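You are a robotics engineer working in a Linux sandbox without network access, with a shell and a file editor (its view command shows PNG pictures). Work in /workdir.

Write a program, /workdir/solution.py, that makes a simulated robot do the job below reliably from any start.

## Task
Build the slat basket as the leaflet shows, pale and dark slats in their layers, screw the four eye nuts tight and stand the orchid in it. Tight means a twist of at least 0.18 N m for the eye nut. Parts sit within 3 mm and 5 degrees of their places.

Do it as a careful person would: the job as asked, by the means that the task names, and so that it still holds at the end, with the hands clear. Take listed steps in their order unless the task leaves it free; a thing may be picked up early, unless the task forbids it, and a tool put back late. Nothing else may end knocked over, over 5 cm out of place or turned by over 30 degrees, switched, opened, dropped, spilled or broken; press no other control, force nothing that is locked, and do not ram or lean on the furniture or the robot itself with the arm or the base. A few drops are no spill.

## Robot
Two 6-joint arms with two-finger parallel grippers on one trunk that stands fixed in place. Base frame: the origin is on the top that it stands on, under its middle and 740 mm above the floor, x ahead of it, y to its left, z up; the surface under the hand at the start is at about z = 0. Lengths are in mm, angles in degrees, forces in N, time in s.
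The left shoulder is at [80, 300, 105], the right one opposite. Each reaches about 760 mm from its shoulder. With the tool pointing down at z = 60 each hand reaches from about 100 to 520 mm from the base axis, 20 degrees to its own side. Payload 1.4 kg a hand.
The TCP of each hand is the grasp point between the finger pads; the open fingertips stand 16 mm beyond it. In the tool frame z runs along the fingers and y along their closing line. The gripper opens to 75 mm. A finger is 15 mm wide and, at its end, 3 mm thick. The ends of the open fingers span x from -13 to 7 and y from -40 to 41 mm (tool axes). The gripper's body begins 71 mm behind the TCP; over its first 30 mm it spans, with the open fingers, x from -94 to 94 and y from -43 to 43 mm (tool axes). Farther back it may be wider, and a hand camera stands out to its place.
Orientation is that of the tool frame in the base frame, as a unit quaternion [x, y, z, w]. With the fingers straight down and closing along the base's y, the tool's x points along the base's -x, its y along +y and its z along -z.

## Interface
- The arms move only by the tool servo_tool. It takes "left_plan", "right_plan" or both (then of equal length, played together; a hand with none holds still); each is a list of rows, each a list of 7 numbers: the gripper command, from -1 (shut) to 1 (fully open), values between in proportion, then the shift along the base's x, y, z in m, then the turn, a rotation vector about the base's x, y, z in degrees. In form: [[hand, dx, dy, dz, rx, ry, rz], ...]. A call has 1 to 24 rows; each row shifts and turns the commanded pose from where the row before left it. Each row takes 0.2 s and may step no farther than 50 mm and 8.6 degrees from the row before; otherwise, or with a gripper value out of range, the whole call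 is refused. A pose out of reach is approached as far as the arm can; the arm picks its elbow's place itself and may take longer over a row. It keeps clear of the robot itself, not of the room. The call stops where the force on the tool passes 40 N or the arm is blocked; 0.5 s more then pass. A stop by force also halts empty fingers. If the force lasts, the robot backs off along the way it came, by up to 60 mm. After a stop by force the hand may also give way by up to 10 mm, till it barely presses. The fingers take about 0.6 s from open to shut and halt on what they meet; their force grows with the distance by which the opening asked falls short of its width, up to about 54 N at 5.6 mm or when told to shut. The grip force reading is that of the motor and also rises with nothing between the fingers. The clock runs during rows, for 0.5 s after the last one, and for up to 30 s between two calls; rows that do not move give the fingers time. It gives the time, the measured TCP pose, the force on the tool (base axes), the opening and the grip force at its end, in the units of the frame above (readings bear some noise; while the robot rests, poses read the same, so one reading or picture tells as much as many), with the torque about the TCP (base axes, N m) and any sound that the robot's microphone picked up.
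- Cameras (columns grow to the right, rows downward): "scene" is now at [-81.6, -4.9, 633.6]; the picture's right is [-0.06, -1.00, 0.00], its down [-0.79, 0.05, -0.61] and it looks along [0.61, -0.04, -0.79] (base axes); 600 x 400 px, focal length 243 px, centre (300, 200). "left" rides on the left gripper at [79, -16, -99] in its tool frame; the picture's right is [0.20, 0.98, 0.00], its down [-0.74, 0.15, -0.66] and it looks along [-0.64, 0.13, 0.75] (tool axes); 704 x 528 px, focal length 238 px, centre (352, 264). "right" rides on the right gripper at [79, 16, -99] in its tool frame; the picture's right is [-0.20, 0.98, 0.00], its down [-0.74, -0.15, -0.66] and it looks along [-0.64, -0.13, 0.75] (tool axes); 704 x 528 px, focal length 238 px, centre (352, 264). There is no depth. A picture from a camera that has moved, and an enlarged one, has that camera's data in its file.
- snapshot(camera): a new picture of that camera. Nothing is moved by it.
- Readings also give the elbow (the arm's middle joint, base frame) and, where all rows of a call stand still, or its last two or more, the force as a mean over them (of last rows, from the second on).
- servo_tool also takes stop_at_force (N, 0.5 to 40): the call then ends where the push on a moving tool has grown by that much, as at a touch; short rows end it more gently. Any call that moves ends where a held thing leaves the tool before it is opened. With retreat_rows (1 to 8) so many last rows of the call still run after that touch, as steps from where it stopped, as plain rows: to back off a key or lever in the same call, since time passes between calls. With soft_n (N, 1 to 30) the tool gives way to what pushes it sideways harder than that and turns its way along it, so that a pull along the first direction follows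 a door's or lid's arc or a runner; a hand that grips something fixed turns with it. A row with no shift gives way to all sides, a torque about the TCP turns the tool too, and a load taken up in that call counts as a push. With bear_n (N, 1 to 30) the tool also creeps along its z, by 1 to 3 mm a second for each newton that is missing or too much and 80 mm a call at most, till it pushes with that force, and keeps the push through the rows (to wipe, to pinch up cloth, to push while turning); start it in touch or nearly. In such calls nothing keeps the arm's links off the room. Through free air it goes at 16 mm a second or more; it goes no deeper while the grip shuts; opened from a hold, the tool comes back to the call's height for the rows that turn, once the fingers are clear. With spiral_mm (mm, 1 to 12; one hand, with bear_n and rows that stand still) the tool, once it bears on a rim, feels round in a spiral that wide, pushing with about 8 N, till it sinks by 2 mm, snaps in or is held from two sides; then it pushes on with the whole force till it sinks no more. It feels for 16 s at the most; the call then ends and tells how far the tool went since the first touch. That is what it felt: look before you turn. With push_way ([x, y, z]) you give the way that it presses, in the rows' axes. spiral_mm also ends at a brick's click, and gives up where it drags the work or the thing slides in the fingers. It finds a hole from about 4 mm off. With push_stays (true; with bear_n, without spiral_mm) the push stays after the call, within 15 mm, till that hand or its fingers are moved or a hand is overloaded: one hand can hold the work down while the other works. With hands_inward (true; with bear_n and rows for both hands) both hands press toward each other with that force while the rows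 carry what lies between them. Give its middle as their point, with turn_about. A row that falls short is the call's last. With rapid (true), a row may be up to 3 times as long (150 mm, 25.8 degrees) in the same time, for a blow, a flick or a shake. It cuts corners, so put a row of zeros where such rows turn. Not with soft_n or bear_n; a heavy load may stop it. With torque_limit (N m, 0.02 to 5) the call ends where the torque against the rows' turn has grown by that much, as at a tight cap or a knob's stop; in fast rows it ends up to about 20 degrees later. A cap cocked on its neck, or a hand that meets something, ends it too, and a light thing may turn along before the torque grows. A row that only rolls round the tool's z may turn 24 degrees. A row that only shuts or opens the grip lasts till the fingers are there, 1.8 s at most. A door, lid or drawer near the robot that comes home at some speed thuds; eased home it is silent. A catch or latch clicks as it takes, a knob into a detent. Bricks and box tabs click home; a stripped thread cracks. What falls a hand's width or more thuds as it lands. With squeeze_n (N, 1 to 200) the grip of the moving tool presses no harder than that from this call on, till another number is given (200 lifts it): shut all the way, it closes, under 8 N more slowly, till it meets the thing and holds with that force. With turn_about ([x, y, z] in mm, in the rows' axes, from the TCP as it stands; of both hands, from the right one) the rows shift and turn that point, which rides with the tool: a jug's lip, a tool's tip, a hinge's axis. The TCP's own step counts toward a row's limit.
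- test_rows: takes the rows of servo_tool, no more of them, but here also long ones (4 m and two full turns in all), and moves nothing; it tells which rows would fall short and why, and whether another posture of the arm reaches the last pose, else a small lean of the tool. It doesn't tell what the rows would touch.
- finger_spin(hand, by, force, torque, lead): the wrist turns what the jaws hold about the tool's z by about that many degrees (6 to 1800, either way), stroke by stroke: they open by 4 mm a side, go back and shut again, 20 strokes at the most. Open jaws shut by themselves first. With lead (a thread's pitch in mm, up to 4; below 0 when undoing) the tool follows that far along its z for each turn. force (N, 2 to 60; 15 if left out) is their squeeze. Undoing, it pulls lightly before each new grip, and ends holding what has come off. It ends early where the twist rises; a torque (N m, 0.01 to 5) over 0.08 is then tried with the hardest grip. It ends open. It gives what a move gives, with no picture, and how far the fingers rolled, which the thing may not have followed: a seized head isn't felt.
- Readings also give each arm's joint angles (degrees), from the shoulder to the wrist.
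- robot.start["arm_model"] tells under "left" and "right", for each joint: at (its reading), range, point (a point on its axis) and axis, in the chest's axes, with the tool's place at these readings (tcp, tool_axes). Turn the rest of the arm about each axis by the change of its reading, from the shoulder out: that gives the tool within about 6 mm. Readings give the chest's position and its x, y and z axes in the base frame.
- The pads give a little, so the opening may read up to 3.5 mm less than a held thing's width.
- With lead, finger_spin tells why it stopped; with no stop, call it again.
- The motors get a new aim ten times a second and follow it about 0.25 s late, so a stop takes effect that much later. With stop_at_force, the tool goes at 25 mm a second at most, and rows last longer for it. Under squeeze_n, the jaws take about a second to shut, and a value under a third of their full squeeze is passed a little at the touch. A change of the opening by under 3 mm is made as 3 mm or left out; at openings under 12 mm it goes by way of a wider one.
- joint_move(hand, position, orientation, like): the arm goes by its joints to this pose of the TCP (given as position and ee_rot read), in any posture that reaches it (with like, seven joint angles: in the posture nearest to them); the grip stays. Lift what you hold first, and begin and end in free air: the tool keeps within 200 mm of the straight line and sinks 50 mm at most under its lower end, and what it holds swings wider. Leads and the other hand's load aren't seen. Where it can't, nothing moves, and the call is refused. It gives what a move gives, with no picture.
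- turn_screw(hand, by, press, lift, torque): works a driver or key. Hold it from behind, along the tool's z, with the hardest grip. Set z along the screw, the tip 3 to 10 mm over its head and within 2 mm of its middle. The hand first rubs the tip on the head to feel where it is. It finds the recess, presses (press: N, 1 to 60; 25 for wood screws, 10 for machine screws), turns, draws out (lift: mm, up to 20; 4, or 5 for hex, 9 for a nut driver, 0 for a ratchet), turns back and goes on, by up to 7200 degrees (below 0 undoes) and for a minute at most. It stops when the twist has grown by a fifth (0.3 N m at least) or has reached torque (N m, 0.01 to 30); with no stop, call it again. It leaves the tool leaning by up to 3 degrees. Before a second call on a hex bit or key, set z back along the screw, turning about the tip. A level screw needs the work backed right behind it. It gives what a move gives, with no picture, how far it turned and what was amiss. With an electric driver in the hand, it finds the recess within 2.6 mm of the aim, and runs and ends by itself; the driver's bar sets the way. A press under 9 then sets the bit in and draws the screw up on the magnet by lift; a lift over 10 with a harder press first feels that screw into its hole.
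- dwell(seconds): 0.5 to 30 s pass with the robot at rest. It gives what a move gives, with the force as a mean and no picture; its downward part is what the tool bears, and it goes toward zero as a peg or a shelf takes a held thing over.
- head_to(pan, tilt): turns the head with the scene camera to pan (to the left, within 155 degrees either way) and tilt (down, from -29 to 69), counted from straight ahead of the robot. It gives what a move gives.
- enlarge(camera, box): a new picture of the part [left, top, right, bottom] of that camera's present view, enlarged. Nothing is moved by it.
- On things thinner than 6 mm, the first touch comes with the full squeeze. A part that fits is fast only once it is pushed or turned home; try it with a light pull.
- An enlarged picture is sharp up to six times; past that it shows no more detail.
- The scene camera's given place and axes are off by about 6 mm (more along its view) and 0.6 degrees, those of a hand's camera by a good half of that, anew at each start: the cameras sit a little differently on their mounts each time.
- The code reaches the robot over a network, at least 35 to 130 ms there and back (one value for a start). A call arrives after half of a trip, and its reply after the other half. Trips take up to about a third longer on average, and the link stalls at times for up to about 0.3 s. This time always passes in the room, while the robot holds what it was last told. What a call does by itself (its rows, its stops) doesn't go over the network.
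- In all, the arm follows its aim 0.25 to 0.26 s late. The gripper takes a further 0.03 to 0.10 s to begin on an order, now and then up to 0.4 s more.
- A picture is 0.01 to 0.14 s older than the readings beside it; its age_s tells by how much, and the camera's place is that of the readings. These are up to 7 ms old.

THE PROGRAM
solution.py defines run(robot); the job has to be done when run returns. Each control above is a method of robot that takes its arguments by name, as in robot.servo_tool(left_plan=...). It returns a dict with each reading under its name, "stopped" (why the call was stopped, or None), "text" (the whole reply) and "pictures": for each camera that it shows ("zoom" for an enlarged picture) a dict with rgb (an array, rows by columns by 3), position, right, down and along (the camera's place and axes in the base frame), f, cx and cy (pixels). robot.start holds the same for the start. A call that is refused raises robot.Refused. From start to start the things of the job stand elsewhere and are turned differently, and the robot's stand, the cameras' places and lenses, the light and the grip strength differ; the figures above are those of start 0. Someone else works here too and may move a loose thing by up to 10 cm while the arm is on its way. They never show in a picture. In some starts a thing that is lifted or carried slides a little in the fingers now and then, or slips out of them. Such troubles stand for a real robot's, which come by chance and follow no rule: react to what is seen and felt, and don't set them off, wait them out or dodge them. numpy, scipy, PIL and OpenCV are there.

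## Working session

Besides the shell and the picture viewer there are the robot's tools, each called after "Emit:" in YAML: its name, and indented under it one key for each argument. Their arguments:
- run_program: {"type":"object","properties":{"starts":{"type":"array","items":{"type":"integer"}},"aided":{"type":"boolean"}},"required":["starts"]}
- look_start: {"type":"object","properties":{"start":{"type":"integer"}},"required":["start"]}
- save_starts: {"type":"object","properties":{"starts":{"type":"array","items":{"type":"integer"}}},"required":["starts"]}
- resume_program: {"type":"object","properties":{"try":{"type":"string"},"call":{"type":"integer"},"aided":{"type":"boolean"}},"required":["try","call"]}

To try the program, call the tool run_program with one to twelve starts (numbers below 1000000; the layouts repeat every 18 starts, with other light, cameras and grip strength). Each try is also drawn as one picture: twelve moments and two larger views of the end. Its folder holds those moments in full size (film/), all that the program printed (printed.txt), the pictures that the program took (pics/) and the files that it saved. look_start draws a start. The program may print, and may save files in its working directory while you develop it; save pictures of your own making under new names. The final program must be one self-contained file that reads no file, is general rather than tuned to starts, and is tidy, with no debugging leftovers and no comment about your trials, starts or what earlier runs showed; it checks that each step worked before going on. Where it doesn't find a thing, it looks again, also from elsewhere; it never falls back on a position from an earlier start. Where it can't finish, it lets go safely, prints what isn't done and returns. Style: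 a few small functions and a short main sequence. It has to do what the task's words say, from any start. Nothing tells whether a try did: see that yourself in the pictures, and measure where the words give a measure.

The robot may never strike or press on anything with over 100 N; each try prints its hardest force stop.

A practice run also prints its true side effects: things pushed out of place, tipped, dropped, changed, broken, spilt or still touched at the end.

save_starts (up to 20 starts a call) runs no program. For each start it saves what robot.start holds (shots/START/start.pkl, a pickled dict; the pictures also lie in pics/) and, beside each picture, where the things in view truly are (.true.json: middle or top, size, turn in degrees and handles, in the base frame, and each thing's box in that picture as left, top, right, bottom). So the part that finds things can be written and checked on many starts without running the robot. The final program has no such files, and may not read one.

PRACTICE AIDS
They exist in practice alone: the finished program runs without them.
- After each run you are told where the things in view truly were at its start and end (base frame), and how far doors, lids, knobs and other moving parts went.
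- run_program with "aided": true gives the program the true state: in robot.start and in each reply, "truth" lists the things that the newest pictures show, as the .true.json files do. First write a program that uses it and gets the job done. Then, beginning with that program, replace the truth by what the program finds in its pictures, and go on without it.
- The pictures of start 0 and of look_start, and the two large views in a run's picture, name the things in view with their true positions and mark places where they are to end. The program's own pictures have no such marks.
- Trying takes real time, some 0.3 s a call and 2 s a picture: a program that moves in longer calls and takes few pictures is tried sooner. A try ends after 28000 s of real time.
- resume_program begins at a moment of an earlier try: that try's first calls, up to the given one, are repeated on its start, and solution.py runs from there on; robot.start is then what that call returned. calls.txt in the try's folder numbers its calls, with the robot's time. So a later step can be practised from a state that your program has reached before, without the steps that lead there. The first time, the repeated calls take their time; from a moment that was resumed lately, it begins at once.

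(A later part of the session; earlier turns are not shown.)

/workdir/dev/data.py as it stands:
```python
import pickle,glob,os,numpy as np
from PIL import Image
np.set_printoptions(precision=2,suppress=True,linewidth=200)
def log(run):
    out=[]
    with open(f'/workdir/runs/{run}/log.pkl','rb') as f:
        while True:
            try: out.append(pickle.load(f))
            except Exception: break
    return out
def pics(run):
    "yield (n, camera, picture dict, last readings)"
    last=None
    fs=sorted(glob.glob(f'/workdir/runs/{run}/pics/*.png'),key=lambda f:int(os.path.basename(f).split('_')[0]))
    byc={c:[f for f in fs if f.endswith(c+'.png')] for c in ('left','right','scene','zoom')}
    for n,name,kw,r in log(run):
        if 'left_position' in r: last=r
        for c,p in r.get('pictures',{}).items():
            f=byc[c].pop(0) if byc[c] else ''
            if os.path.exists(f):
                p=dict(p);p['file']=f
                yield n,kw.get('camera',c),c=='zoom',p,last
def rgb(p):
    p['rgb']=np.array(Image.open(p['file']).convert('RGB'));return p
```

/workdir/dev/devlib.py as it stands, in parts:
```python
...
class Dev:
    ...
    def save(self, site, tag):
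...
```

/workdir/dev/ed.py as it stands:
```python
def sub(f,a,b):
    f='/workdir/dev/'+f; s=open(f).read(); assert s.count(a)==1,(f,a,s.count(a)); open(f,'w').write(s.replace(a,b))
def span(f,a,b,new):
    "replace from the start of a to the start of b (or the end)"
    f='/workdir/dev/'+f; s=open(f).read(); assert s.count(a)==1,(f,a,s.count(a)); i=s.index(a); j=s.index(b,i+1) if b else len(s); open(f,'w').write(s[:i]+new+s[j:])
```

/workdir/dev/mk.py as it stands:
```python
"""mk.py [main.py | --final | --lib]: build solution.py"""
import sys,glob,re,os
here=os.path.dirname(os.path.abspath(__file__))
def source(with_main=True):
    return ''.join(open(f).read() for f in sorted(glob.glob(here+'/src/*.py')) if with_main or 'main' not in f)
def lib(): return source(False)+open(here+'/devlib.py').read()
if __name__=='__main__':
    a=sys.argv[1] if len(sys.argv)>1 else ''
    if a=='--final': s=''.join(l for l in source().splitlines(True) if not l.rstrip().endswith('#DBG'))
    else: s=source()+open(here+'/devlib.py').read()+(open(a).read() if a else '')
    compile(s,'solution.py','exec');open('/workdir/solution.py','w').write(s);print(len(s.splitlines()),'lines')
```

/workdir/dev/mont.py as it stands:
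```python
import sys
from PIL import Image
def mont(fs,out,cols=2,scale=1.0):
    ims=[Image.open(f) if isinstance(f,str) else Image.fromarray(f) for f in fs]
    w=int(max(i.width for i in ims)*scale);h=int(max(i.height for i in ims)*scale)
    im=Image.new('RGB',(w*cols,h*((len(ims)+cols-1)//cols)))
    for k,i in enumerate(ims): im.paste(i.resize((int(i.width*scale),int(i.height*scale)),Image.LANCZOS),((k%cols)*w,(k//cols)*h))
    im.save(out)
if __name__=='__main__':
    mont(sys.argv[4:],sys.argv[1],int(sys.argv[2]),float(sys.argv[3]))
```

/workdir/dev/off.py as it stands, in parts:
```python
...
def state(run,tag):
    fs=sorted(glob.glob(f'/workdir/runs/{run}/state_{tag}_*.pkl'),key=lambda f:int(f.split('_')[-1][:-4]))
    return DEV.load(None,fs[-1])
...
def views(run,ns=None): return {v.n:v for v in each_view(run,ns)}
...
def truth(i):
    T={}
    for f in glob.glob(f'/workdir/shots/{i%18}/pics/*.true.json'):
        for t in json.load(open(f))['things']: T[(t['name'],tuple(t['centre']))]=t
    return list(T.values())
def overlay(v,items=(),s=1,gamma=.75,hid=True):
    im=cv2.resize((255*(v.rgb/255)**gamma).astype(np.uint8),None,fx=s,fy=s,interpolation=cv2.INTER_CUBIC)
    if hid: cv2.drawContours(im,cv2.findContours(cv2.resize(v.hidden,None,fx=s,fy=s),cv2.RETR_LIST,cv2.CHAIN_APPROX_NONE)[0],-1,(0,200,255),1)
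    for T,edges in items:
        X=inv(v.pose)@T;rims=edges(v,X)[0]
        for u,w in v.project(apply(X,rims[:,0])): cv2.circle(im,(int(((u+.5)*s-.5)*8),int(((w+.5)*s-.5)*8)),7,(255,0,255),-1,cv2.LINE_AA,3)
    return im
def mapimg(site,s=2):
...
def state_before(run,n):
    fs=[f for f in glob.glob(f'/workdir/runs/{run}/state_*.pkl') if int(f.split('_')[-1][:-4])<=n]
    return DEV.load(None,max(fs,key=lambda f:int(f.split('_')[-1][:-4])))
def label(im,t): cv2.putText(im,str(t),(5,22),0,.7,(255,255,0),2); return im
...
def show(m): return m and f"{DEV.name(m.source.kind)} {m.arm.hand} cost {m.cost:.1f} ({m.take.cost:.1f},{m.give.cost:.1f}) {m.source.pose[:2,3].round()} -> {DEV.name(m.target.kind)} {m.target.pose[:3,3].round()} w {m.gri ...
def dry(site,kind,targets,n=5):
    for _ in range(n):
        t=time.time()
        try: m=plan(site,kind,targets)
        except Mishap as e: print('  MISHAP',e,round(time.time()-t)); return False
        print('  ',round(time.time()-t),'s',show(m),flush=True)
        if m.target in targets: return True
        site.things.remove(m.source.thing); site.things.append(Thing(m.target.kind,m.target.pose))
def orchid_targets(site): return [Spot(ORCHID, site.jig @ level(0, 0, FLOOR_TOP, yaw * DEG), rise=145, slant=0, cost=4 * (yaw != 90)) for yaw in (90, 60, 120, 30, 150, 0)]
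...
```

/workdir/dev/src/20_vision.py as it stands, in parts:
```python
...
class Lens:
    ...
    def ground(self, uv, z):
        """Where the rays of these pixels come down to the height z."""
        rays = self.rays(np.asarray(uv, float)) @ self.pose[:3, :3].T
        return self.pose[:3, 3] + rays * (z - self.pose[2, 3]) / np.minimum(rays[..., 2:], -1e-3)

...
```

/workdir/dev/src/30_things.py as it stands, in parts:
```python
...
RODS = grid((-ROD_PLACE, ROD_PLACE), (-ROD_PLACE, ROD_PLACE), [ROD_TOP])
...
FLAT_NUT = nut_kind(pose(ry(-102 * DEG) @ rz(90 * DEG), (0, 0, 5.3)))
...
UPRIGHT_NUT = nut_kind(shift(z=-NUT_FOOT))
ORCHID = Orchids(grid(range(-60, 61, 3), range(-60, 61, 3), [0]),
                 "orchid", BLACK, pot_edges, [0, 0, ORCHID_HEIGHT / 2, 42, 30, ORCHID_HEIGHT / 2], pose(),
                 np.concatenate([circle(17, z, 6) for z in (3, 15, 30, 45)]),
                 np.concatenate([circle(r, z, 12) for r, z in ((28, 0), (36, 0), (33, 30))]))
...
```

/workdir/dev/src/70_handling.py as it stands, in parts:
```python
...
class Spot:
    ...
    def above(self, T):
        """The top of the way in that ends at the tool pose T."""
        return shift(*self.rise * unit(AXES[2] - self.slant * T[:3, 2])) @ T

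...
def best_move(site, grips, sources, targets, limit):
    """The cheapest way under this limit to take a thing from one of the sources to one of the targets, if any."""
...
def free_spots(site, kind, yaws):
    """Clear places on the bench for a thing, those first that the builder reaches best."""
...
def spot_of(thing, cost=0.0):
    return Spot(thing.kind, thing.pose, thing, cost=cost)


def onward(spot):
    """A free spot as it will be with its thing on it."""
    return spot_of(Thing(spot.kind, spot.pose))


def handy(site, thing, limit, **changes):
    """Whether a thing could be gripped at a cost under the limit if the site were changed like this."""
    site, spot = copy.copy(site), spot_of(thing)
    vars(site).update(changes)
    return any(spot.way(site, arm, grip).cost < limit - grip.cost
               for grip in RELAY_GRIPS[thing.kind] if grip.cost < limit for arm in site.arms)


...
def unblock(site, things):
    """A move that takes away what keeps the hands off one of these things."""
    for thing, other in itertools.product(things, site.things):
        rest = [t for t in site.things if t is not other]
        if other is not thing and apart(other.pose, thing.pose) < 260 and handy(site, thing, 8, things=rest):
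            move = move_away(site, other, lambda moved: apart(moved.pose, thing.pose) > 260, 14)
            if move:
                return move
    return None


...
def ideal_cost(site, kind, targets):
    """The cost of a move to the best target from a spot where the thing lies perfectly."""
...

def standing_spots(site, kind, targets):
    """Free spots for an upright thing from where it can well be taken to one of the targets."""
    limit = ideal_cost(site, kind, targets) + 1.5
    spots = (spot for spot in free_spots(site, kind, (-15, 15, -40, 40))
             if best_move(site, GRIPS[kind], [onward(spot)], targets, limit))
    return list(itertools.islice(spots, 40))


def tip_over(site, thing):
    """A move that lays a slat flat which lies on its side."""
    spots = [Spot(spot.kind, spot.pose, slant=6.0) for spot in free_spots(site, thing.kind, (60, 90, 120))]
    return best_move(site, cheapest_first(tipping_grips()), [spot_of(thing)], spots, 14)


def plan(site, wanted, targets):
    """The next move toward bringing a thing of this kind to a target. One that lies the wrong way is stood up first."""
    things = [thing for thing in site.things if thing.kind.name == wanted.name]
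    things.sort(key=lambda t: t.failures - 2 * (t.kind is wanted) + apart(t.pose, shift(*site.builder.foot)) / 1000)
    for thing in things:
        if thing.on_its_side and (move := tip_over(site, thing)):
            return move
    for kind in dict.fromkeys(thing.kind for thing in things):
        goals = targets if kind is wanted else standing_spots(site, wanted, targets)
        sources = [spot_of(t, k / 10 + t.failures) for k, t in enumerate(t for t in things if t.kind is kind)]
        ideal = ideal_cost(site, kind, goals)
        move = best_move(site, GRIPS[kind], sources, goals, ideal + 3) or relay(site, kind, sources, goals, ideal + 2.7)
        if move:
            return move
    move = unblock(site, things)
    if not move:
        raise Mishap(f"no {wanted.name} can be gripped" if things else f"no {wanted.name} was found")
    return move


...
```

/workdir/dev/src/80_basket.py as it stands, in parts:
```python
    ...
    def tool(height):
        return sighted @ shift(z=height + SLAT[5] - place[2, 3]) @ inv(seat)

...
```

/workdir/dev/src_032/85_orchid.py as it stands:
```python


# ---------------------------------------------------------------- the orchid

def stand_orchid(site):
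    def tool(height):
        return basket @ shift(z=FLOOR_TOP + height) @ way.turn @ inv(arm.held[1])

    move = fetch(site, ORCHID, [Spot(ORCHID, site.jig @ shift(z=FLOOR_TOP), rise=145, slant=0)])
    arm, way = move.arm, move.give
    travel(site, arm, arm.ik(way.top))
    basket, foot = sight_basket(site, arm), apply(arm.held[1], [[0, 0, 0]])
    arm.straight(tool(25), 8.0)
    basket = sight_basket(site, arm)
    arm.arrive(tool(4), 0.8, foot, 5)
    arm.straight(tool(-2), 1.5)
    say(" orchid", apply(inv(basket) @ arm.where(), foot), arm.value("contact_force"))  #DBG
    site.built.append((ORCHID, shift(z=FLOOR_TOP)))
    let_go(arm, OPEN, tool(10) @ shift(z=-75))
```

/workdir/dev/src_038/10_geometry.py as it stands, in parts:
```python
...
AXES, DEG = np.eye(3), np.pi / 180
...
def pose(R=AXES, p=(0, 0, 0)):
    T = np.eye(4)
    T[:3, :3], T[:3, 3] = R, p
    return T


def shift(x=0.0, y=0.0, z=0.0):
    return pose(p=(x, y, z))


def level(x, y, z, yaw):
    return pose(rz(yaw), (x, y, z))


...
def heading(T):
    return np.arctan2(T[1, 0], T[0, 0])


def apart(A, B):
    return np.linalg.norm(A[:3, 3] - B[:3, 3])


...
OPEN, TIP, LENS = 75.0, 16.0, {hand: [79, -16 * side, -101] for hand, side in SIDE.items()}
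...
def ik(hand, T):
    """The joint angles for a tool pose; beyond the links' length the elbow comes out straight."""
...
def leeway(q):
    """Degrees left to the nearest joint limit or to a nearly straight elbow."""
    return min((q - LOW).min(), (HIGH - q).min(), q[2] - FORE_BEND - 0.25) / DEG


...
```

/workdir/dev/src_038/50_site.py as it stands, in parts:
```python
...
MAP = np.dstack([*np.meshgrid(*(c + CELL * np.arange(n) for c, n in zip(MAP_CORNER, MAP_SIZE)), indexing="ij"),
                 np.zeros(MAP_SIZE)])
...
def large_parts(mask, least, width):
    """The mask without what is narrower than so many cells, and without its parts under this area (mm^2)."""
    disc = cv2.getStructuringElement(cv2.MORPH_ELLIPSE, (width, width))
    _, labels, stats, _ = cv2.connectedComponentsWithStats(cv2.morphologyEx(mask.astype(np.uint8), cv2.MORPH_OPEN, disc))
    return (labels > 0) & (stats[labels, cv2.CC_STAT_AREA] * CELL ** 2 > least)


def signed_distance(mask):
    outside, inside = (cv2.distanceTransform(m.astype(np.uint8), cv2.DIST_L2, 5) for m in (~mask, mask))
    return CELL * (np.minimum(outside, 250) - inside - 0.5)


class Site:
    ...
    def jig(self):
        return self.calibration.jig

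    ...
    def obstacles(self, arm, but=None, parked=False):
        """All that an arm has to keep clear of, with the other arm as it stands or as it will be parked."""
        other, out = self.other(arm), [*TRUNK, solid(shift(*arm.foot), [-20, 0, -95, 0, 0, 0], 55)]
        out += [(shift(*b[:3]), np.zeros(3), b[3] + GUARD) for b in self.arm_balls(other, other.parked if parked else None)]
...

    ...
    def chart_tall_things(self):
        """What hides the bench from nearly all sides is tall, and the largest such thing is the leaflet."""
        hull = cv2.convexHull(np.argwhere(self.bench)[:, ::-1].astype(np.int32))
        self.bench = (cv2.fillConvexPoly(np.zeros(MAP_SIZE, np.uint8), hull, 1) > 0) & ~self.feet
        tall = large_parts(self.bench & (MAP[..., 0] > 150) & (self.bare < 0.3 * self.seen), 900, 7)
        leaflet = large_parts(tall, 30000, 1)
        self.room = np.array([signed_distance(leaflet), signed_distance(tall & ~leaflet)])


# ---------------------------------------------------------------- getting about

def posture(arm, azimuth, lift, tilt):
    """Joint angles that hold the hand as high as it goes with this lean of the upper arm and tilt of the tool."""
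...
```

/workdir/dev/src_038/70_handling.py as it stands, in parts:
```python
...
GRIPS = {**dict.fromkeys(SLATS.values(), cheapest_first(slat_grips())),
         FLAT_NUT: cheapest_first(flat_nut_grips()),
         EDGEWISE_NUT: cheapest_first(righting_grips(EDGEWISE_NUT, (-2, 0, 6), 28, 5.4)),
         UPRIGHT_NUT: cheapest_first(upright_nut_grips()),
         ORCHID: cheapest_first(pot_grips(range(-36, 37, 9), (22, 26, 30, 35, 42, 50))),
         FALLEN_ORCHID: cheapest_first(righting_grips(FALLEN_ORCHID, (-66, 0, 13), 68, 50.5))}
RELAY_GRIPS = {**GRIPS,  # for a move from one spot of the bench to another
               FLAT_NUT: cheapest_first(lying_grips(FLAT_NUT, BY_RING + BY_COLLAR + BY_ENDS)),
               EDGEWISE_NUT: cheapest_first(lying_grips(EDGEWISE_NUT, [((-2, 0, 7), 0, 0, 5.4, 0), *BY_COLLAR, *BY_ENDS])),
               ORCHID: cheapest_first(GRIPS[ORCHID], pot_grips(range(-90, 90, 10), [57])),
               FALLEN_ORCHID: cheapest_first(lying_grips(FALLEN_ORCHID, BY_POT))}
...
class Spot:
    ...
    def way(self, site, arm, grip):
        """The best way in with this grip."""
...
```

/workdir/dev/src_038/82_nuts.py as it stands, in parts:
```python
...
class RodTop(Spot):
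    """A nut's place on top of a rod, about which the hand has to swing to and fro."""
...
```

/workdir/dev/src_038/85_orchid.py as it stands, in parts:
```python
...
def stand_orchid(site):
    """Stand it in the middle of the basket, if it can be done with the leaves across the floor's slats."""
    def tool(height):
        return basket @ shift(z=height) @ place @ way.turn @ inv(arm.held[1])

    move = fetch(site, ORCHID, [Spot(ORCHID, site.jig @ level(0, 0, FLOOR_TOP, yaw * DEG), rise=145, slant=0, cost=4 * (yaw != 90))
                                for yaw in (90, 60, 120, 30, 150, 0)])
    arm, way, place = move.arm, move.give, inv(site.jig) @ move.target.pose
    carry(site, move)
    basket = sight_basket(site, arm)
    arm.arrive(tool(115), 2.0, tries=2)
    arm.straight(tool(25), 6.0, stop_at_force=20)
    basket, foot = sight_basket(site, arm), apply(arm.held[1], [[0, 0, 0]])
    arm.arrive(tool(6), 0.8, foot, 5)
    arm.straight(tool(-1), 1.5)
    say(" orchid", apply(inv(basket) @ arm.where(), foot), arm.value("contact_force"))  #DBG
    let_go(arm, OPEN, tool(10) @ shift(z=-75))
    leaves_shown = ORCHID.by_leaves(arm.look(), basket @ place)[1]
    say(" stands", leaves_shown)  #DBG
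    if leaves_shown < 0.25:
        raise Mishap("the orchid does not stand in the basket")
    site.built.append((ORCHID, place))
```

View /tmp/m.png

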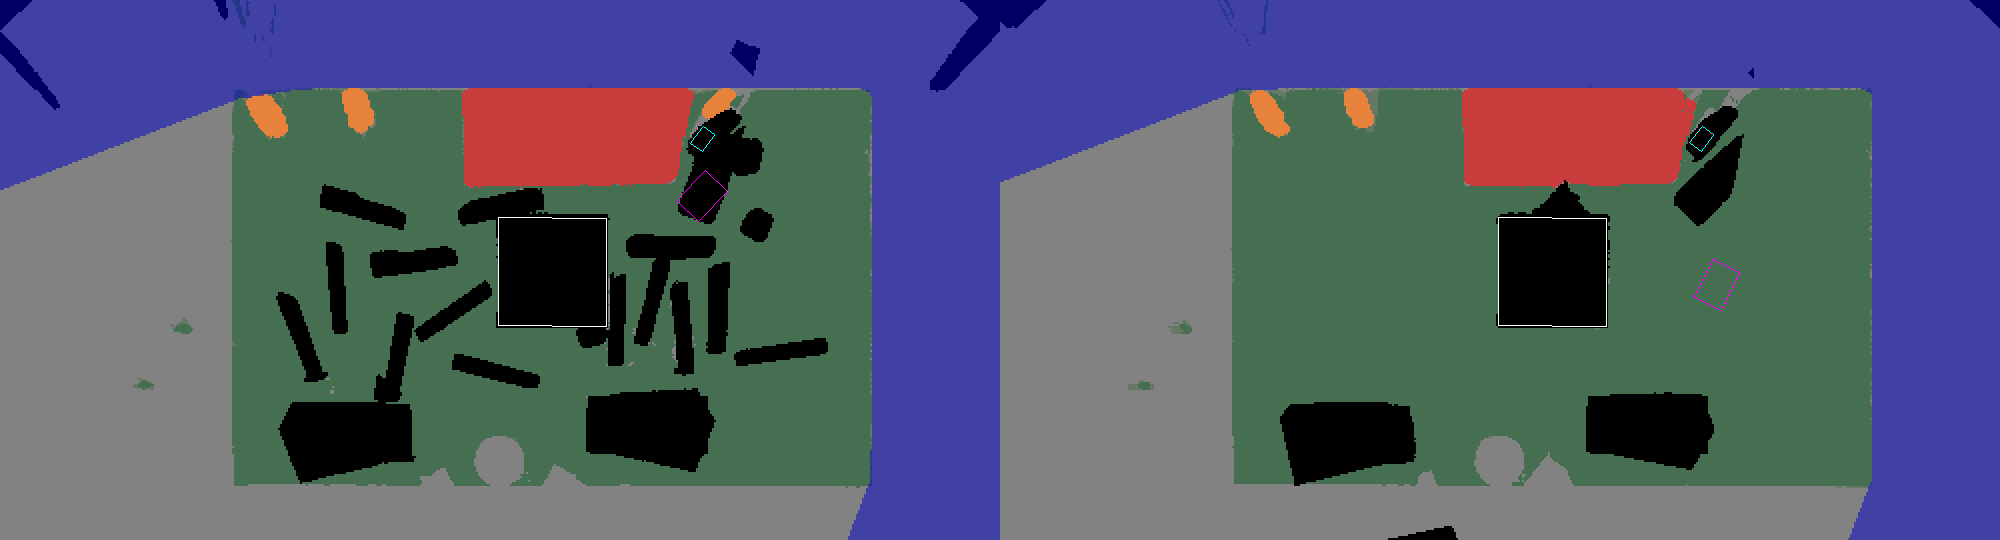

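```bash
cd /workdir/dev; cat > /tmp/a.py <<'E'
import sys; sys.path.insert(0,'/workdir/dev')
from off import *
site=state_before('038_start89',992)
nut=[t for t in site.things if 'nut' in t.kind.name][0]
site.things=[nut]
spot=spot_of(nut); arm=site.arms[1]
print(arm.errors[:6].round(1),arm.foot)
out=[]
for g in RELAY_GRIPS[FLAT_NUT]+GRIPS[FLAT_NUT]:
    for turn in (pose(),level(0,0,0,np.pi)):
        T=spot.pose@turn@g.tool; q=arm.ik(T); top=spot.above(T)
        lw=min(arm.leeway(q),arm.leeway(arm.ik(top)))
        if lw>-6:
            gaps=site.gaps(arm,q,g.opening,site.obstacles(arm,nut,True))
            out.append((lw,arm.leeway(q),g.width,round(np.arccos(-T[2,2])/DEG),g.cost,gaps[:2].round(),(q/DEG).round()))
for o in sorted(out,key=lambda o:-o[0])[:16]: print(np.round(o[:5],1),*o[5:])
E
python3 /tmp/a.py; ls -d ../runs/*start17 ../runs/*start35 ../runs/*start53 ../runs/*start71; grep -h "move eye nut" ../runs/03*start{35,53,71}/say.txt | cut -c1-150
```

```text
[-0.4 -0.5 -0.   3.  -0.1 -1.3] [  69.41 -298.83  100.2 ]
[55.5 55.8 18.  49.   3.5] [ -5. -30.] [-12.  42.  84.   6.  94.  31.]
[55.5 55.8 18.  49.   4.5] [  1. -28.] [-12.  42.  84.   6.  94.  31.]
[54.1 55.3 27.  46.   2.2] [  7. -13.] [-11.  41.  83.  10.  87.  -3.]
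[54.1 55.3 27.  46.   3.2] [  7. -10.] [-11.  41.  83.  10.  87.  -3.]
[54.  54.8 18.  49.   4.3] [ -5. -29.] [-10.  42.  83.   8. 105.  41.]
[54.  54.8 18.  49.   5.3] [  1. -28.] [-10.  42.  83.   8. 105.  41.]
[53.5 53.8 18.  49.   4.3] [ -5. -30.] [-15.  43.  82.   7.  83.  21.]
[53.5 53.8 18.  49.   5.3] [  1. -30.] [-15.  43.  82.   7.  83.  21.]
[52.9 54.3 27.  46.   1.6] [  7. -25.] [-8. 41. 82. 12. 99.  9.]
[52.9 54.3 27.  46.   2.6] [  7. -21.] [-8. 41. 82. 12. 99.  9.]
[49.3 50.2 18.  47.   3.6] [  4. -35.] [-12.  44.  78.  12.  92.  16.]
[49.3 50.2 18.  47.   4.6] [  7. -35.] [-12.  44.  78.  12.  92.  16.]
[47.7 49.  18.  47.   2.8] [  4. -37.] [-10.  44.  77.  14. 103.  26.]
[47.7 49.  18.  47.   3.8] [  7. -37.] [-10.  44.  77.  14. 103.  26.]
[46.5 48.9 27.  46.   1.2] [  7. -35.] [ -6.  44.  77.  18. 112.  23.]
[46.5 48.9 27.  46.   2.2] [  7. -33.] [ -6.  44.  77.  18. 112.  23.]
../runs/013_start17
../runs/035_start35
../runs/036_start53
../runs/037_start71
[518 1152s 1974r] move eye nut right 1.98 [ 461.42 -518.64] [ 378.39 -309.01    5.3 ] [ 0.76 -1.41] 18.0 27.0 False
[534 1192s 2000r] move eye nut right 0.69 [ 378.39 -309.01] [ 378.39 -309.01   25.  ] [0.   3.18] 45.0 27.0 True
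[550 1224s 2023r] move eye nut right 0.27 [ 378.39 -309.01] [ 311.07 -168.6   153.8 ] [-2.57 11.26] 24.0 5.4 True
[671 1482s 2285r] move eye nut right 2.55 [ 249.76 -190.39] [ 378.39 -309.01    5.3 ] [ -0.03 -22.47] 10.0 18.0 False
[688 1532s 2311r] move eye nut right 0.59 [ 378.39 -309.01] [ 378.39 -309.01   25.  ] [0.   3.18] 45.0 27.0 True
[702 1563s 2328r] move eye nut right 0.28 [ 378.39 -309.01] [311.57 -44.6  153.8 ] [-2.57 11.26] 24.0 5.4 True
[849 1877s 2672r] move eye nut right 7.89 [ 598.43 -497.39] [ 363.4  -393.98    5.3 ] [ 6.03 -6.68] 46.0 39.5 False
[868 1932s 2706r] move eye nut right 0.59 [ 363.4  -393.98] [ 378.39 -309.01   25.  ] [0.   3.18] 45.0 27.0 True
[884 1968s 2727r] move eye nut right 0.5 [ 378.39 -309.01] [ 435.07 -169.09  153.8 ] [-2.57 11.26] 24.0 5.4 True
[560 1074s 1179r] move eye nut right 1.99 [ 460.41 -518.08] [ 379.29 -309.04    5.3 ] [ 0.76 -1.41] 18.0 27.0 False
[631 1256s 1660r] move eye nut right 1.96 [ 345.48 -357.93] [ 377.78 -265.81    5.3 ] [ 0.06 -2.51] 10.0 27.0 False
[634 1269s 1692r] move eye nut right 2.47 [ 250.17 -190.79] [ 377.78 -265.81    5.3 ] [  0.   -22.47] 10.0 18.0 False
[637 1282s 1760r] move eye nut right 3.13 [ 345.48 -357.93] [ 377.78 -265.81    5.3 ] [ 0.06 -2.51] 10.0 27.0 False
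[640 1301s 1850r] move eye nut right 3.99 [ 345.48 -357.93] [ 377.78 -265.81    5.3 ] [ 1.37 -0.37] 25.0 27.0 False
[655 1348s 1879r] move eye nut right 0.67 [ 377.78 -265.81] [ 374.77 -352.05   25.  ] [0.   3.18] 45.0 27.0 False
[790 1648s 2219r] move eye nut right 4.12 [ 250.17 -190.79] [ 379.29 -309.04    5.3 ] [  0.   -22.47] 10.0 18.0 False
[794 1677s 2317r] move eye nut left 4.76 [ 250.17 -190.79] [175.51  -6.91   5.3 ] [  1.1  -27.58] 40.0 18.0 False
[813 1744s 2354r] move eye nut right 0.59 [175.51  -6.91] [ 379.29 -309.04   25.  ] [0.   3.18] 45.0 27.0 False
[884 1926s 2752r] move eye nut left 2.6 [ 62.07 -30.31] [257.27  54.96   5.3 ] [ 0.03 -2.5 ] 10.0 27.0 False
[888 1945s 2804r] move eye nut right 4.1 [ 62.07 -30.31] [ 379.29 -309.04    5.3 ] [ 0.06 -2.72] 10.0 27.0 False
[951 2132s 3161r] move eye nut left 2.61 [ 61.68 -30.49] [257.27  54.96   5.3 ] [ 0.03 -2.5 ] 10.0 27.0 False
[955 2150s 3215r] move eye nut left 3.65 [ 61.68 -30.49] [175.51  -6.91   5.3 ] [ 0.06 -2.51] 10.0 27.0 False
[957 2166s 3265r] move eye nut right 4.94 [ 61.68 -30.49] [ 379.29 -309.04    5.3 ] [-1.51 -8.56] 18.0 39.5 False
[1019 2338s 3522r] move eye nut right 5.42 [ 61.68 -30.49] [ 374.77 -352.05    5.3 ] [-0.76 -3.97] 18.0 27.0 False
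[1079 2513s 3762r] move eye nut left 5.77 [ 61.68 -30.49] [175.51  -6.91   5.3 ] [ 0.06 -2.72] 10.0 27.0 False
[1083 2544s 3801r] move eye nut right 5.57 [ 63.1  -32.33] [ 379.29 -309.04    5.3 ] [ 0.   -2.49] 10.0 27.0 False
[1146 2722s 4000r] move eye nut right 5.67 [ 63.1  -32.33] [ 379.29 -309.04    5.3 ] [ 0.   -1.21] 18.0 27.0 False
```

```bash
cd /workdir/dev; cat > /tmp/a.py <<'E'
import sys; sys.path.insert(0,'/workdir/dev')
from off import *
V=views('038_start89',[1056,1076,1137])
ims=[label(overlay(v),n) for n,v in V.items()]
Image.fromarray(np.hstack(ims)).save('/tmp/m.png')
for t in truth(17):
    if 'slat' not in t['name']: print(t['name'],t['centre'],t.get('size'),t.get('turn'))
E
python3 /tmp/a.py
```

```text
basket orchid [535.0, -407.0, 72.0] [79.0, 52.0, 144.0] None
eye nut [642.0, -406.0, 7.0] [28.0, 18.0, 39.0] None
```

View /tmp/m.png

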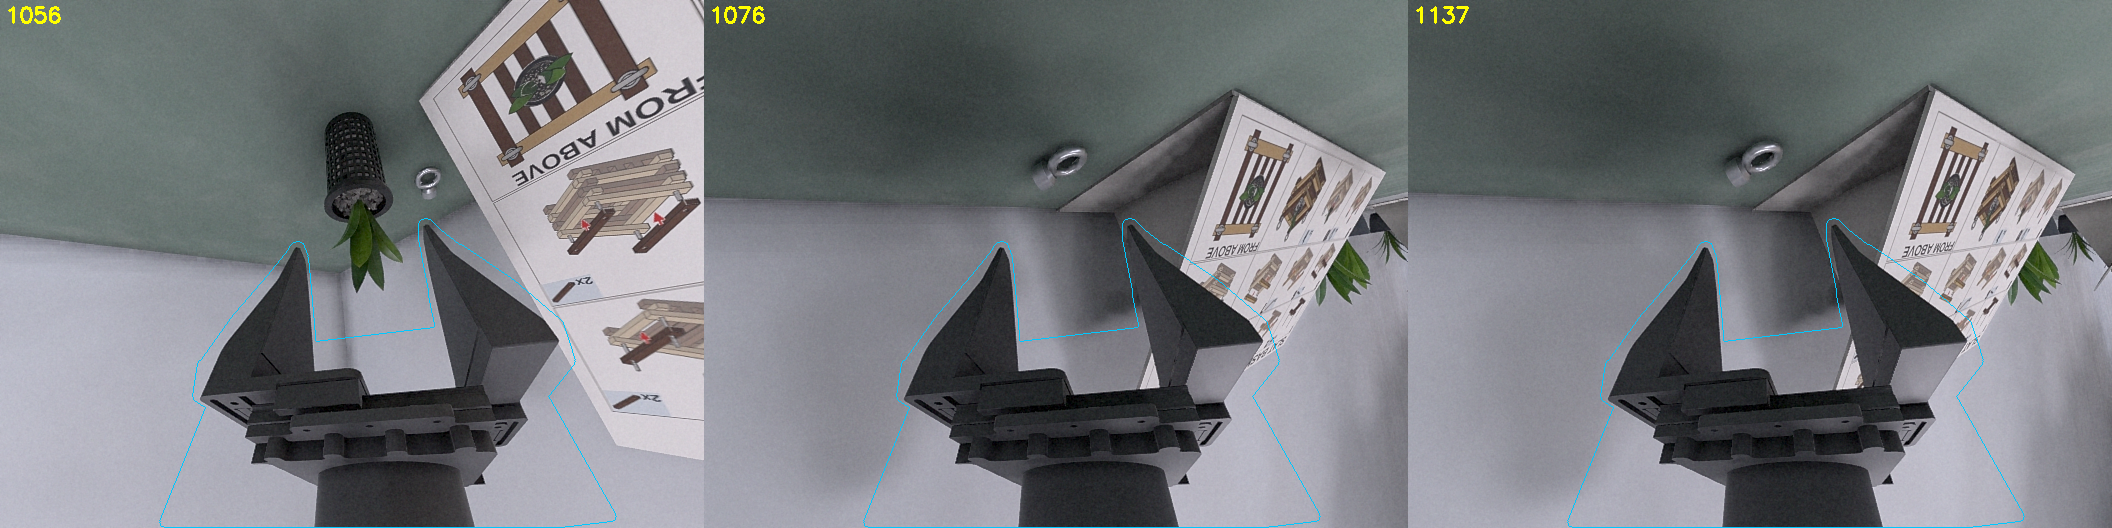

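```bash
cd /workdir/dev; cat ed.py; cat > /tmp/e.py <<'E'
from ed import *
sub('src/50_site.py','''        """What hides the bench from nearly all sides is tall, and the largest such thing is the leaflet."""
''','''        """What hides the bench from nearly all sides is tall. The largest such thing is the leaflet, as wide as its front."""
''')
sub('src/50_site.py','''        leaflet = large_parts(tall, 30000, 1)
        self.room = np.array([signed_distance(leaflet), signed_distance(tall & ~leaflet)])
''','''        shadow = large_parts(tall, 30000, 1)
        front = shadow & (MAP[..., 0] < MAP[shadow, 0].min(initial=9999) + 60)
        leaflet = shadow & front.any(0)
        plants = tall & ~shadow | large_parts(shadow & ~leaflet, 900, 11)
        self.room = np.array([signed_distance(leaflet), signed_distance(plants)])
''')
sub('src/70_handling.py','''    """A move that takes away what keeps the hands off one of these things."""
    for thing, other in itertools.product(things, site.things):
        rest = [t for t in site.things if t is not other]
        if other is not thing and apart(other.pose, thing.pose) < 260 and handy(site, thing, 8, things=rest):
''','''    """A move that takes away what keeps the hands off one of these things, or hides the bench round it."""
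    for thing, other in itertools.product(things, site.things):
        rest, near = [t for t in site.things if t is not other], 0 < apart(other.pose, thing.pose) < 260
        if near and (other.kind is ORCHID or handy(site, thing, 8, things=rest)):
''')
E
PYTHONPATH=. python3 /tmp/e.py
cat > /tmp/a.py <<'E'
import sys; sys.path.insert(0,'/workdir/dev')
from off import *
runs={}
for d in sorted(glob.glob('/workdir/runs/03[678]_start*')):
    if glob.glob(d+'/state_1_*.pkl'): runs[int(d.split('start')[1])%18]=os.path.basename(d)
ims=[]
for k in sorted(runs):
    site=state(runs[k],'1'); old=site.room.copy(); site.bench=large_parts(site.bare > 0.3 * site.seen, 9000, 5); site.chart_tall_things()
    im=mapimg(site,1); gone=((old.min(0)<0)&(site.room.min(0)>0))[::-1,::-1]; im[gone]=(255,255,255)
    ims.append(label(np.ascontiguousarray(im[20:200,60:460]),k))
while len(ims)%4: ims.append(ims[0]*0)
Image.fromarray(np.vstack([np.hstack(ims[i:i+4]) for i in range(0,len(ims),4)])).save('/tmp/m.png')
E
python3 /tmp/a.py
```

```text
def sub(f,a,b):
    f='/workdir/dev/'+f; s=open(f).read(); assert s.count(a)==1,(f,a,s.count(a)); open(f,'w').write(s.replace(a,b))
def span(f,a,b,new):
    "replace from the start of a to the start of b (or the end)"
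    f='/workdir/dev/'+f; s=open(f).read(); assert s.count(a)==1,(f,a,s.count(a)); i=s.index(a); j=s.index(b,i+1) if b else len(s); open(f,'w').write(s[:i]+new+s[j:])
```

View /tmp/m.png

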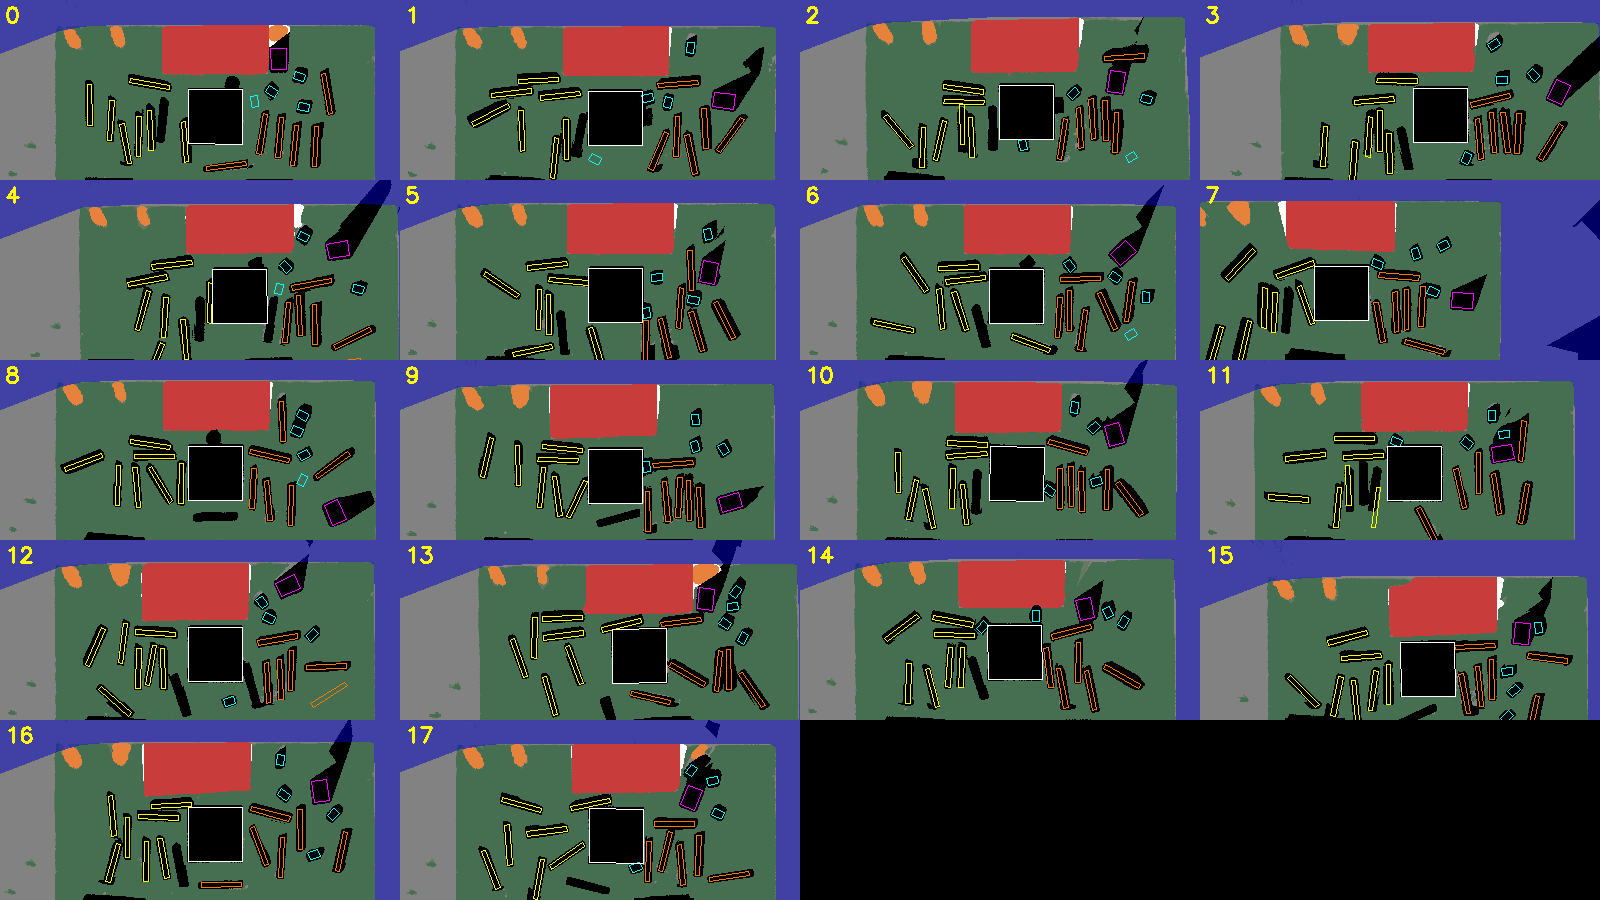

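```bash
cd /workdir/dev; cat > /tmp/e.py <<'E'
from ed import *
span('src/50_site.py','''        shadow = large_parts(tall, 30000, 1)''','''

# ---------------------------------------------------------------- getting about''','''        shadow = large_parts(tall, 30000, 1)
        front = shadow & (MAP[..., 0] < MAP[shadow, 0].min(initial=9999) + 60)
        behind = np.convolve(front.any(0), np.ones(5), "same") > 0
        leaflet = shadow & behind | large_parts(shadow & ~behind, 900, 11)
        self.room = np.array([signed_distance(leaflet), signed_distance(tall & ~shadow)])
''')
E
PYTHONPATH=. python3 /tmp/e.py
cat > /tmp/a.py <<'E'
import sys; sys.path.insert(0,'/workdir/dev')
from off import *
for run,n in (('038_start89',992),('038_start89',1076)):
    site=state_before(run,n); site.bench=large_parts(site.bare > 0.3 * site.seen, 9000, 5); site.chart_tall_things()
    print(run,n); dry(site,UPRIGHT_NUT,[RodTop(site.jig@shift(*RODS[3]))])
site=state_before('038_start76',1209)
t=site.things[0]; print(t.pose[:3,3].round(),heading(t.pose)/DEG,heading(site.jig)/DEG)
T=orchid_targets(site)
for tg in T: print(round(heading(tg.pose)/DEG),[round(min(g.cost+tg.way(site,a,g).cost for g in GRIPS[ORCHID]),1) for a in site.arms], show(best_move(site,GRIPS[ORCHID],[spot_of(t)],[tg],20)))
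E
python3 /tmp/a.py
```

```text
038_start89 992
   10 s orchid right cost 0.2 (0.0,0.1) [ 526. -406.] -> orchid [ 379. -310.    0.] w 50.5 tilt 30/30
  MISHAP no eye nut can be gripped 7
038_start89 1076
  MISHAP the eye nut's place is out of reach 2
[ 356. -394.   -1.] -23.62952386408275 0.32778291258982145
90 [np.float64(inf), np.float64(2.4)] orchid right cost 5.4 (0.0,4.2) [ 356. -394.] -> orchid [ 373. -201.   36.] w 50.5 tilt 42/42
60 [np.float64(inf), np.float64(4.9)] orchid right cost 5.1 (0.0,4.6) [ 356. -394.] -> orchid [ 373. -201.   36.] w 50.5 tilt 30/30
120 [np.float64(inf), np.float64(8.0)] orchid right cost 8.0 (0.0,6.0) [ 356. -394.] -> orchid [ 373. -201.   36.] w 50.5 tilt 35/35
30 [np.float64(inf), np.float64(4.5)] orchid right cost 4.5 (0.0,4.5) [ 356. -394.] -> orchid [ 373. -201.   36.] w 50.5 tilt 30/30
150 [np.float64(inf), np.float64(5.4)] orchid right cost 5.5 (0.0,5.1) [ 356. -394.] -> orchid [ 373. -201.   36.] w 50.5 tilt 30/30
0 [np.float64(inf), np.float64(4.1)] orchid right cost 4.1 (0.0,4.1) [ 356. -394.] -> orchid [ 373. -201.   36.] w 50.5 tilt 30/30
```

```bash
cd /workdir/dev; sed -i 's/cost=4 \* (yaw != 90))/cost=7 * (yaw != 90))/' src/85_orchid.py off.py
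cat > /tmp/a.py <<'E'
import sys; sys.path.insert(0,'/workdir/dev')
from off import *
site=state_before('038_start89',1076)
tg=[RodTop(site.jig@shift(*RODS[3]))]
print(ideal_cost(site,UPRIGHT_NUT,tg),len(free_spots(site,UPRIGHT_NUT,(-15,15,-40,40))),[s.pose[:2,3].round().tolist() for s in standing_spots(site,UPRIGHT_NUT,tg)])
site.bench=large_parts(site.bare > 0.3 * site.seen, 9000, 5); site.chart_tall_things()
tg=[RodTop(site.jig@shift(*RODS[3]))]
print(ideal_cost(site,UPRIGHT_NUT,tg),len(free_spots(site,UPRIGHT_NUT,(-15,15,-40,40))),[s.pose[:2,3].round().tolist() for s in standing_spots(site,UPRIGHT_NUT,tg)])
goals=standing_spots(site,UPRIGHT_NUT,tg)
for g in goals[:10]: print(g.pose[:2,3].round(),round(min(gr.cost+g.way(site,site.arms[1],gr).cost for gr in GRIPS[FLAT_NUT]),1))
E
python3 /tmp/a.py
```

```text
0.7501481616698698 460 [[379.0, -310.0], [379.0, -310.0], [378.0, -266.0], [378.0, -266.0], [409.0, -311.0], [409.0, -311.0], [408.0, -263.0], [408.0, -263.0], [404.0, -358.0], [349.0, -309.0], [349.0, -309.0], [348.0, -270.0], [348.0, -270.0], [345.0, -347.0], [439.0, -312.0], [439.0, -312.0], [379.0, -310.0], [379.0, -310.0], [437.0, -260.0], [378.0, -266.0], [269.0, -536.0], [269.0, -536.0], [434.0, -363.0], [434.0, -363.0], [437.0, -260.0], [375.0, -353.0], [322.0, -526.0], [409.0, -311.0], [409.0, -311.0], [234.0, -562.0], [234.0, -562.0], [288.0, -559.0], [288.0, -559.0], [404.0, -358.0], [408.0, -263.0], [319.0, -308.0], [319.0, -308.0], [215.0, -25.0], [215.0, -25.0], [195.0, -582.0]]
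0.7501481616698698 460 [[379.0, -310.0], [379.0, -310.0], [378.0, -266.0], [378.0, -266.0], [409.0, -311.0], [409.0, -311.0], [408.0, -263.0], [408.0, -263.0], [404.0, -358.0], [349.0, -309.0], [349.0, -309.0], [348.0, -270.0], [348.0, -270.0], [345.0, -347.0], [439.0, -312.0], [439.0, -312.0], [379.0, -310.0], [379.0, -310.0], [437.0, -260.0], [378.0, -266.0], [269.0, -536.0], [269.0, -536.0], [434.0, -363.0], [434.0, -363.0], [437.0, -260.0], [375.0, -353.0], [322.0, -526.0], [409.0, -311.0], [409.0, -311.0], [234.0, -562.0], [234.0, -562.0], [288.0, -559.0], [288.0, -559.0], [404.0, -358.0], [408.0, -263.0], [319.0, -308.0], [319.0, -308.0], [215.0, -25.0], [215.0, -25.0], [195.0, -582.0]]
[ 379. -310.] inf
[ 379. -310.] inf
[ 378. -266.] inf
[ 378. -266.] inf
[ 409. -311.] inf
[ 409. -311.] inf
[ 408. -263.] inf
[ 408. -263.] inf
[ 404. -358.] inf
[ 349. -309.] inf
```

```bash
cd /workdir/dev; cat > /tmp/e.py <<'E'
from ed import *
span('src/70_handling.py','def standing_spots','def tip_over','''def standing_spots(site, lying, kind, targets):
    """Free spots where a lying thing can be stood up, and from where it can well be taken to one of the targets."""
    limit = ideal_cost(site, kind, targets) + 1.5
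    spots = (spot for spot in free_spots(site, kind, (-15, 15, -40, 40))
             if any(spot.way(site, arm, grip).cost < 8 for arm in site.arms[::-1] for grip in GRIPS[lying])
             and best_move(site, GRIPS[kind], [onward(spot)], targets, limit))
    return list(itertools.islice(spots, 40))


''')
sub('src/70_handling.py','standing_spots(site, wanted, targets)','standing_spots(site, kind, wanted, targets)')
E
PYTHONPATH=. python3 /tmp/e.py
cat > /tmp/a.py <<'E'
import sys; sys.path.insert(0,'/workdir/dev')
from off import *
for run,n in (('038_start89',510),('038_start89',992),('038_start89',1076)):
    site=state_before(run,n); site.bench=large_parts(site.bare > 0.3 * site.seen, 9000, 5); site.chart_tall_things()
    print(run,n); dry(site,UPRIGHT_NUT,[RodTop(site.jig@shift(*RODS[3]))])
E
python3 /tmp/a.py
```

```text
038_start89 510
   2 s eye nut right cost 0.6 (0.1,0.5) [ 302. -509.] -> upright [ 379. -310.   25.] w 27.0 tilt 45/45
   0 s upright right cost 1.0 (0.0,0.7) [ 379. -310.] -> upright [436. -45. 154.] w 5.4 tilt 28/28
038_start89 992
   12 s orchid right cost 0.2 (0.0,0.1) [ 526. -406.] -> orchid [ 379. -310.    0.] w 50.5 tilt 30/30
  MISHAP no eye nut can be gripped 9
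038_start89 1076
  MISHAP no eye nut can be gripped 11
```

```bash
cd /workdir/dev; cat > /tmp/a.py <<'E'
import sys; sys.path.insert(0,'/workdir/dev')
from off import *
site=state_before('038_start89',1076); site.bench=large_parts(site.bare > 0.3 * site.seen, 9000, 5); site.chart_tall_things()
nut=[t for t in site.things if 'nut' in t.kind.name][0]
spot=spot_of(nut); arm=site.arms[1]
out=[]
for g in RELAY_GRIPS[FLAT_NUT]+GRIPS[FLAT_NUT]:
    for turn in (pose(),level(0,0,0,np.pi)):
        T=spot.pose@turn@g.tool; q=arm.ik(T); top=spot.above(T)
        lw=min(arm.leeway(q),arm.leeway(arm.ik(top)))
        if lw>-3:
            S=site.obstacles(arm,nut,True)
            gaps=site.gaps(arm,q,g.opening,S); g2=site.gaps(arm,arm.ik(top),OPEN,S)
            out.append((min(gaps.min(),g2.min()-3),lw,g.width,round(np.arccos(-T[2,2])/DEG),g.cost,np.r_[gaps[:2],gaps[3:].min()].round(),np.r_[g2[:2],g2[3:].min()].round(),(q/DEG).round()))
for o in sorted(out,key=lambda o:-o[0])[:14]: print(np.round(o[:5],1),*o[5:])
ys=MAP[0,:,1]; 
for x in (560,600,640,680,720): i=int((x+160)/4); print(x,ys[site.room[0][i]<0].min(initial=0),end='; ')
E
python3 /tmp/a.py
```

```text
[ 1.2 20.5 39.5 46.   5.6] [ 7.  1. 58.] [237.  17.  81.] [-18.  54.  56.  40.  54. -45.]
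[-0.2 21.8 18.  37.   4.9] [ 1. 16. 66.] [202.   3.  92.] [-16.  54.  55.  36.  79.  19.]
[-2.8  3.5 18.  32.   4. ] [ 1. 14. 53.] [204.   0.  66.] [-16.  60.  42.  48.  83.  29.]
[-3.2 20.5 39.5 46.   4.6] [ 7. -3. 58.] [237.  17.  81.] [-18.  54.  56.  40.  54. -45.]
[-5.4  3.5 18.  32.   3. ] [-5. 12. 53.] [204.   0.  66.] [-16.  60.  42.  48.  83.  29.]
[-5.4 21.8 18.  37.   3.9] [-5. 12. 66.] [202.   3.  92.] [-16.  54.  55.  36.  79.  19.]
[-6.8 42.6 18.  44.   4.1] [-5.  8. 70.] [199.  -4. 105.] [-15.  46.  72.  18.  82.  21.]
[-6.8 42.6 18.  44.   5.1] [ 1. 11. 70.] [199.  -4. 105.] [-15.  46.  72.  18.  82.  21.]
[-7.8 13.4 18.  32.   3.8] [-5. -4. 66.] [204.  -5.  86.] [-14.  56.  49.  44.  90.  40.]
[-7.8 13.4 18.  32.   4.8] [ 1. -4. 66.] [204.  -5.  86.] [-14.  56.  49.  44.  90.  40.]
[-9.9 54.1 18.  49.   4.3] [-5.  5. 65.] [197.  -7.  99.] [-15.  42.  82.   6.  85.  22.]
[-9.9 54.1 18.  49.   5.3] [ 1.  8. 65.] [197.  -7.  99.] [-15.  42.  82.   6.  85.  22.]
[-10.6  28.8  18.   37.    3.1] [-5.  6. 75.] [202.  -8. 105.] [-15.  51.  61.  32.  87.  30.]
[-10.6  28.8  18.   37.    4.1] [ 1.  7. 75.] [202.  -8. 105.] [-15.  51.  61.  32.  87.  30.]
560 -352.0; 600 -364.0; 640 -372.0; 680 -372.0; 720 -368.0; 
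```

```bash
cd /workdir/dev; cat > /tmp/a.py <<'E'
import sys; sys.path.insert(0,'/workdir/dev')
from off import *
V=views('038_start89',[1076])
v=V[1076]; print(v.ground(np.array([[1234-704,88],[1057-704,209],[1385-704,172]]),0).round(), v.tool[:3,3].round())
site=state_before('038_start89',1076)
ys=MAP[0,:,1]; 
for x in (540,548,560,600,640,680,720): i=int((x+160)/4); print(x,ys[site.room[0][i]<0].min(initial=0),ys[site.room[0][i]<0].max(initial=0),end='; ')
Image.fromarray(overlay(v,s=2)).save('/tmp/m.png')
E
python3 /tmp/a.py
```

```text
[[ 555. -350.    0.]
 [ 747. -345.    0.]
 [ 547.   92.    0.]] [ 619. -428.   75.]
540 0.0 0.0; 548 -240.0 56.0; 560 -352.0 68.0; 600 -364.0 68.0; 640 -372.0 68.0; 680 -388.0 68.0; 720 -380.0 72.0; 
```

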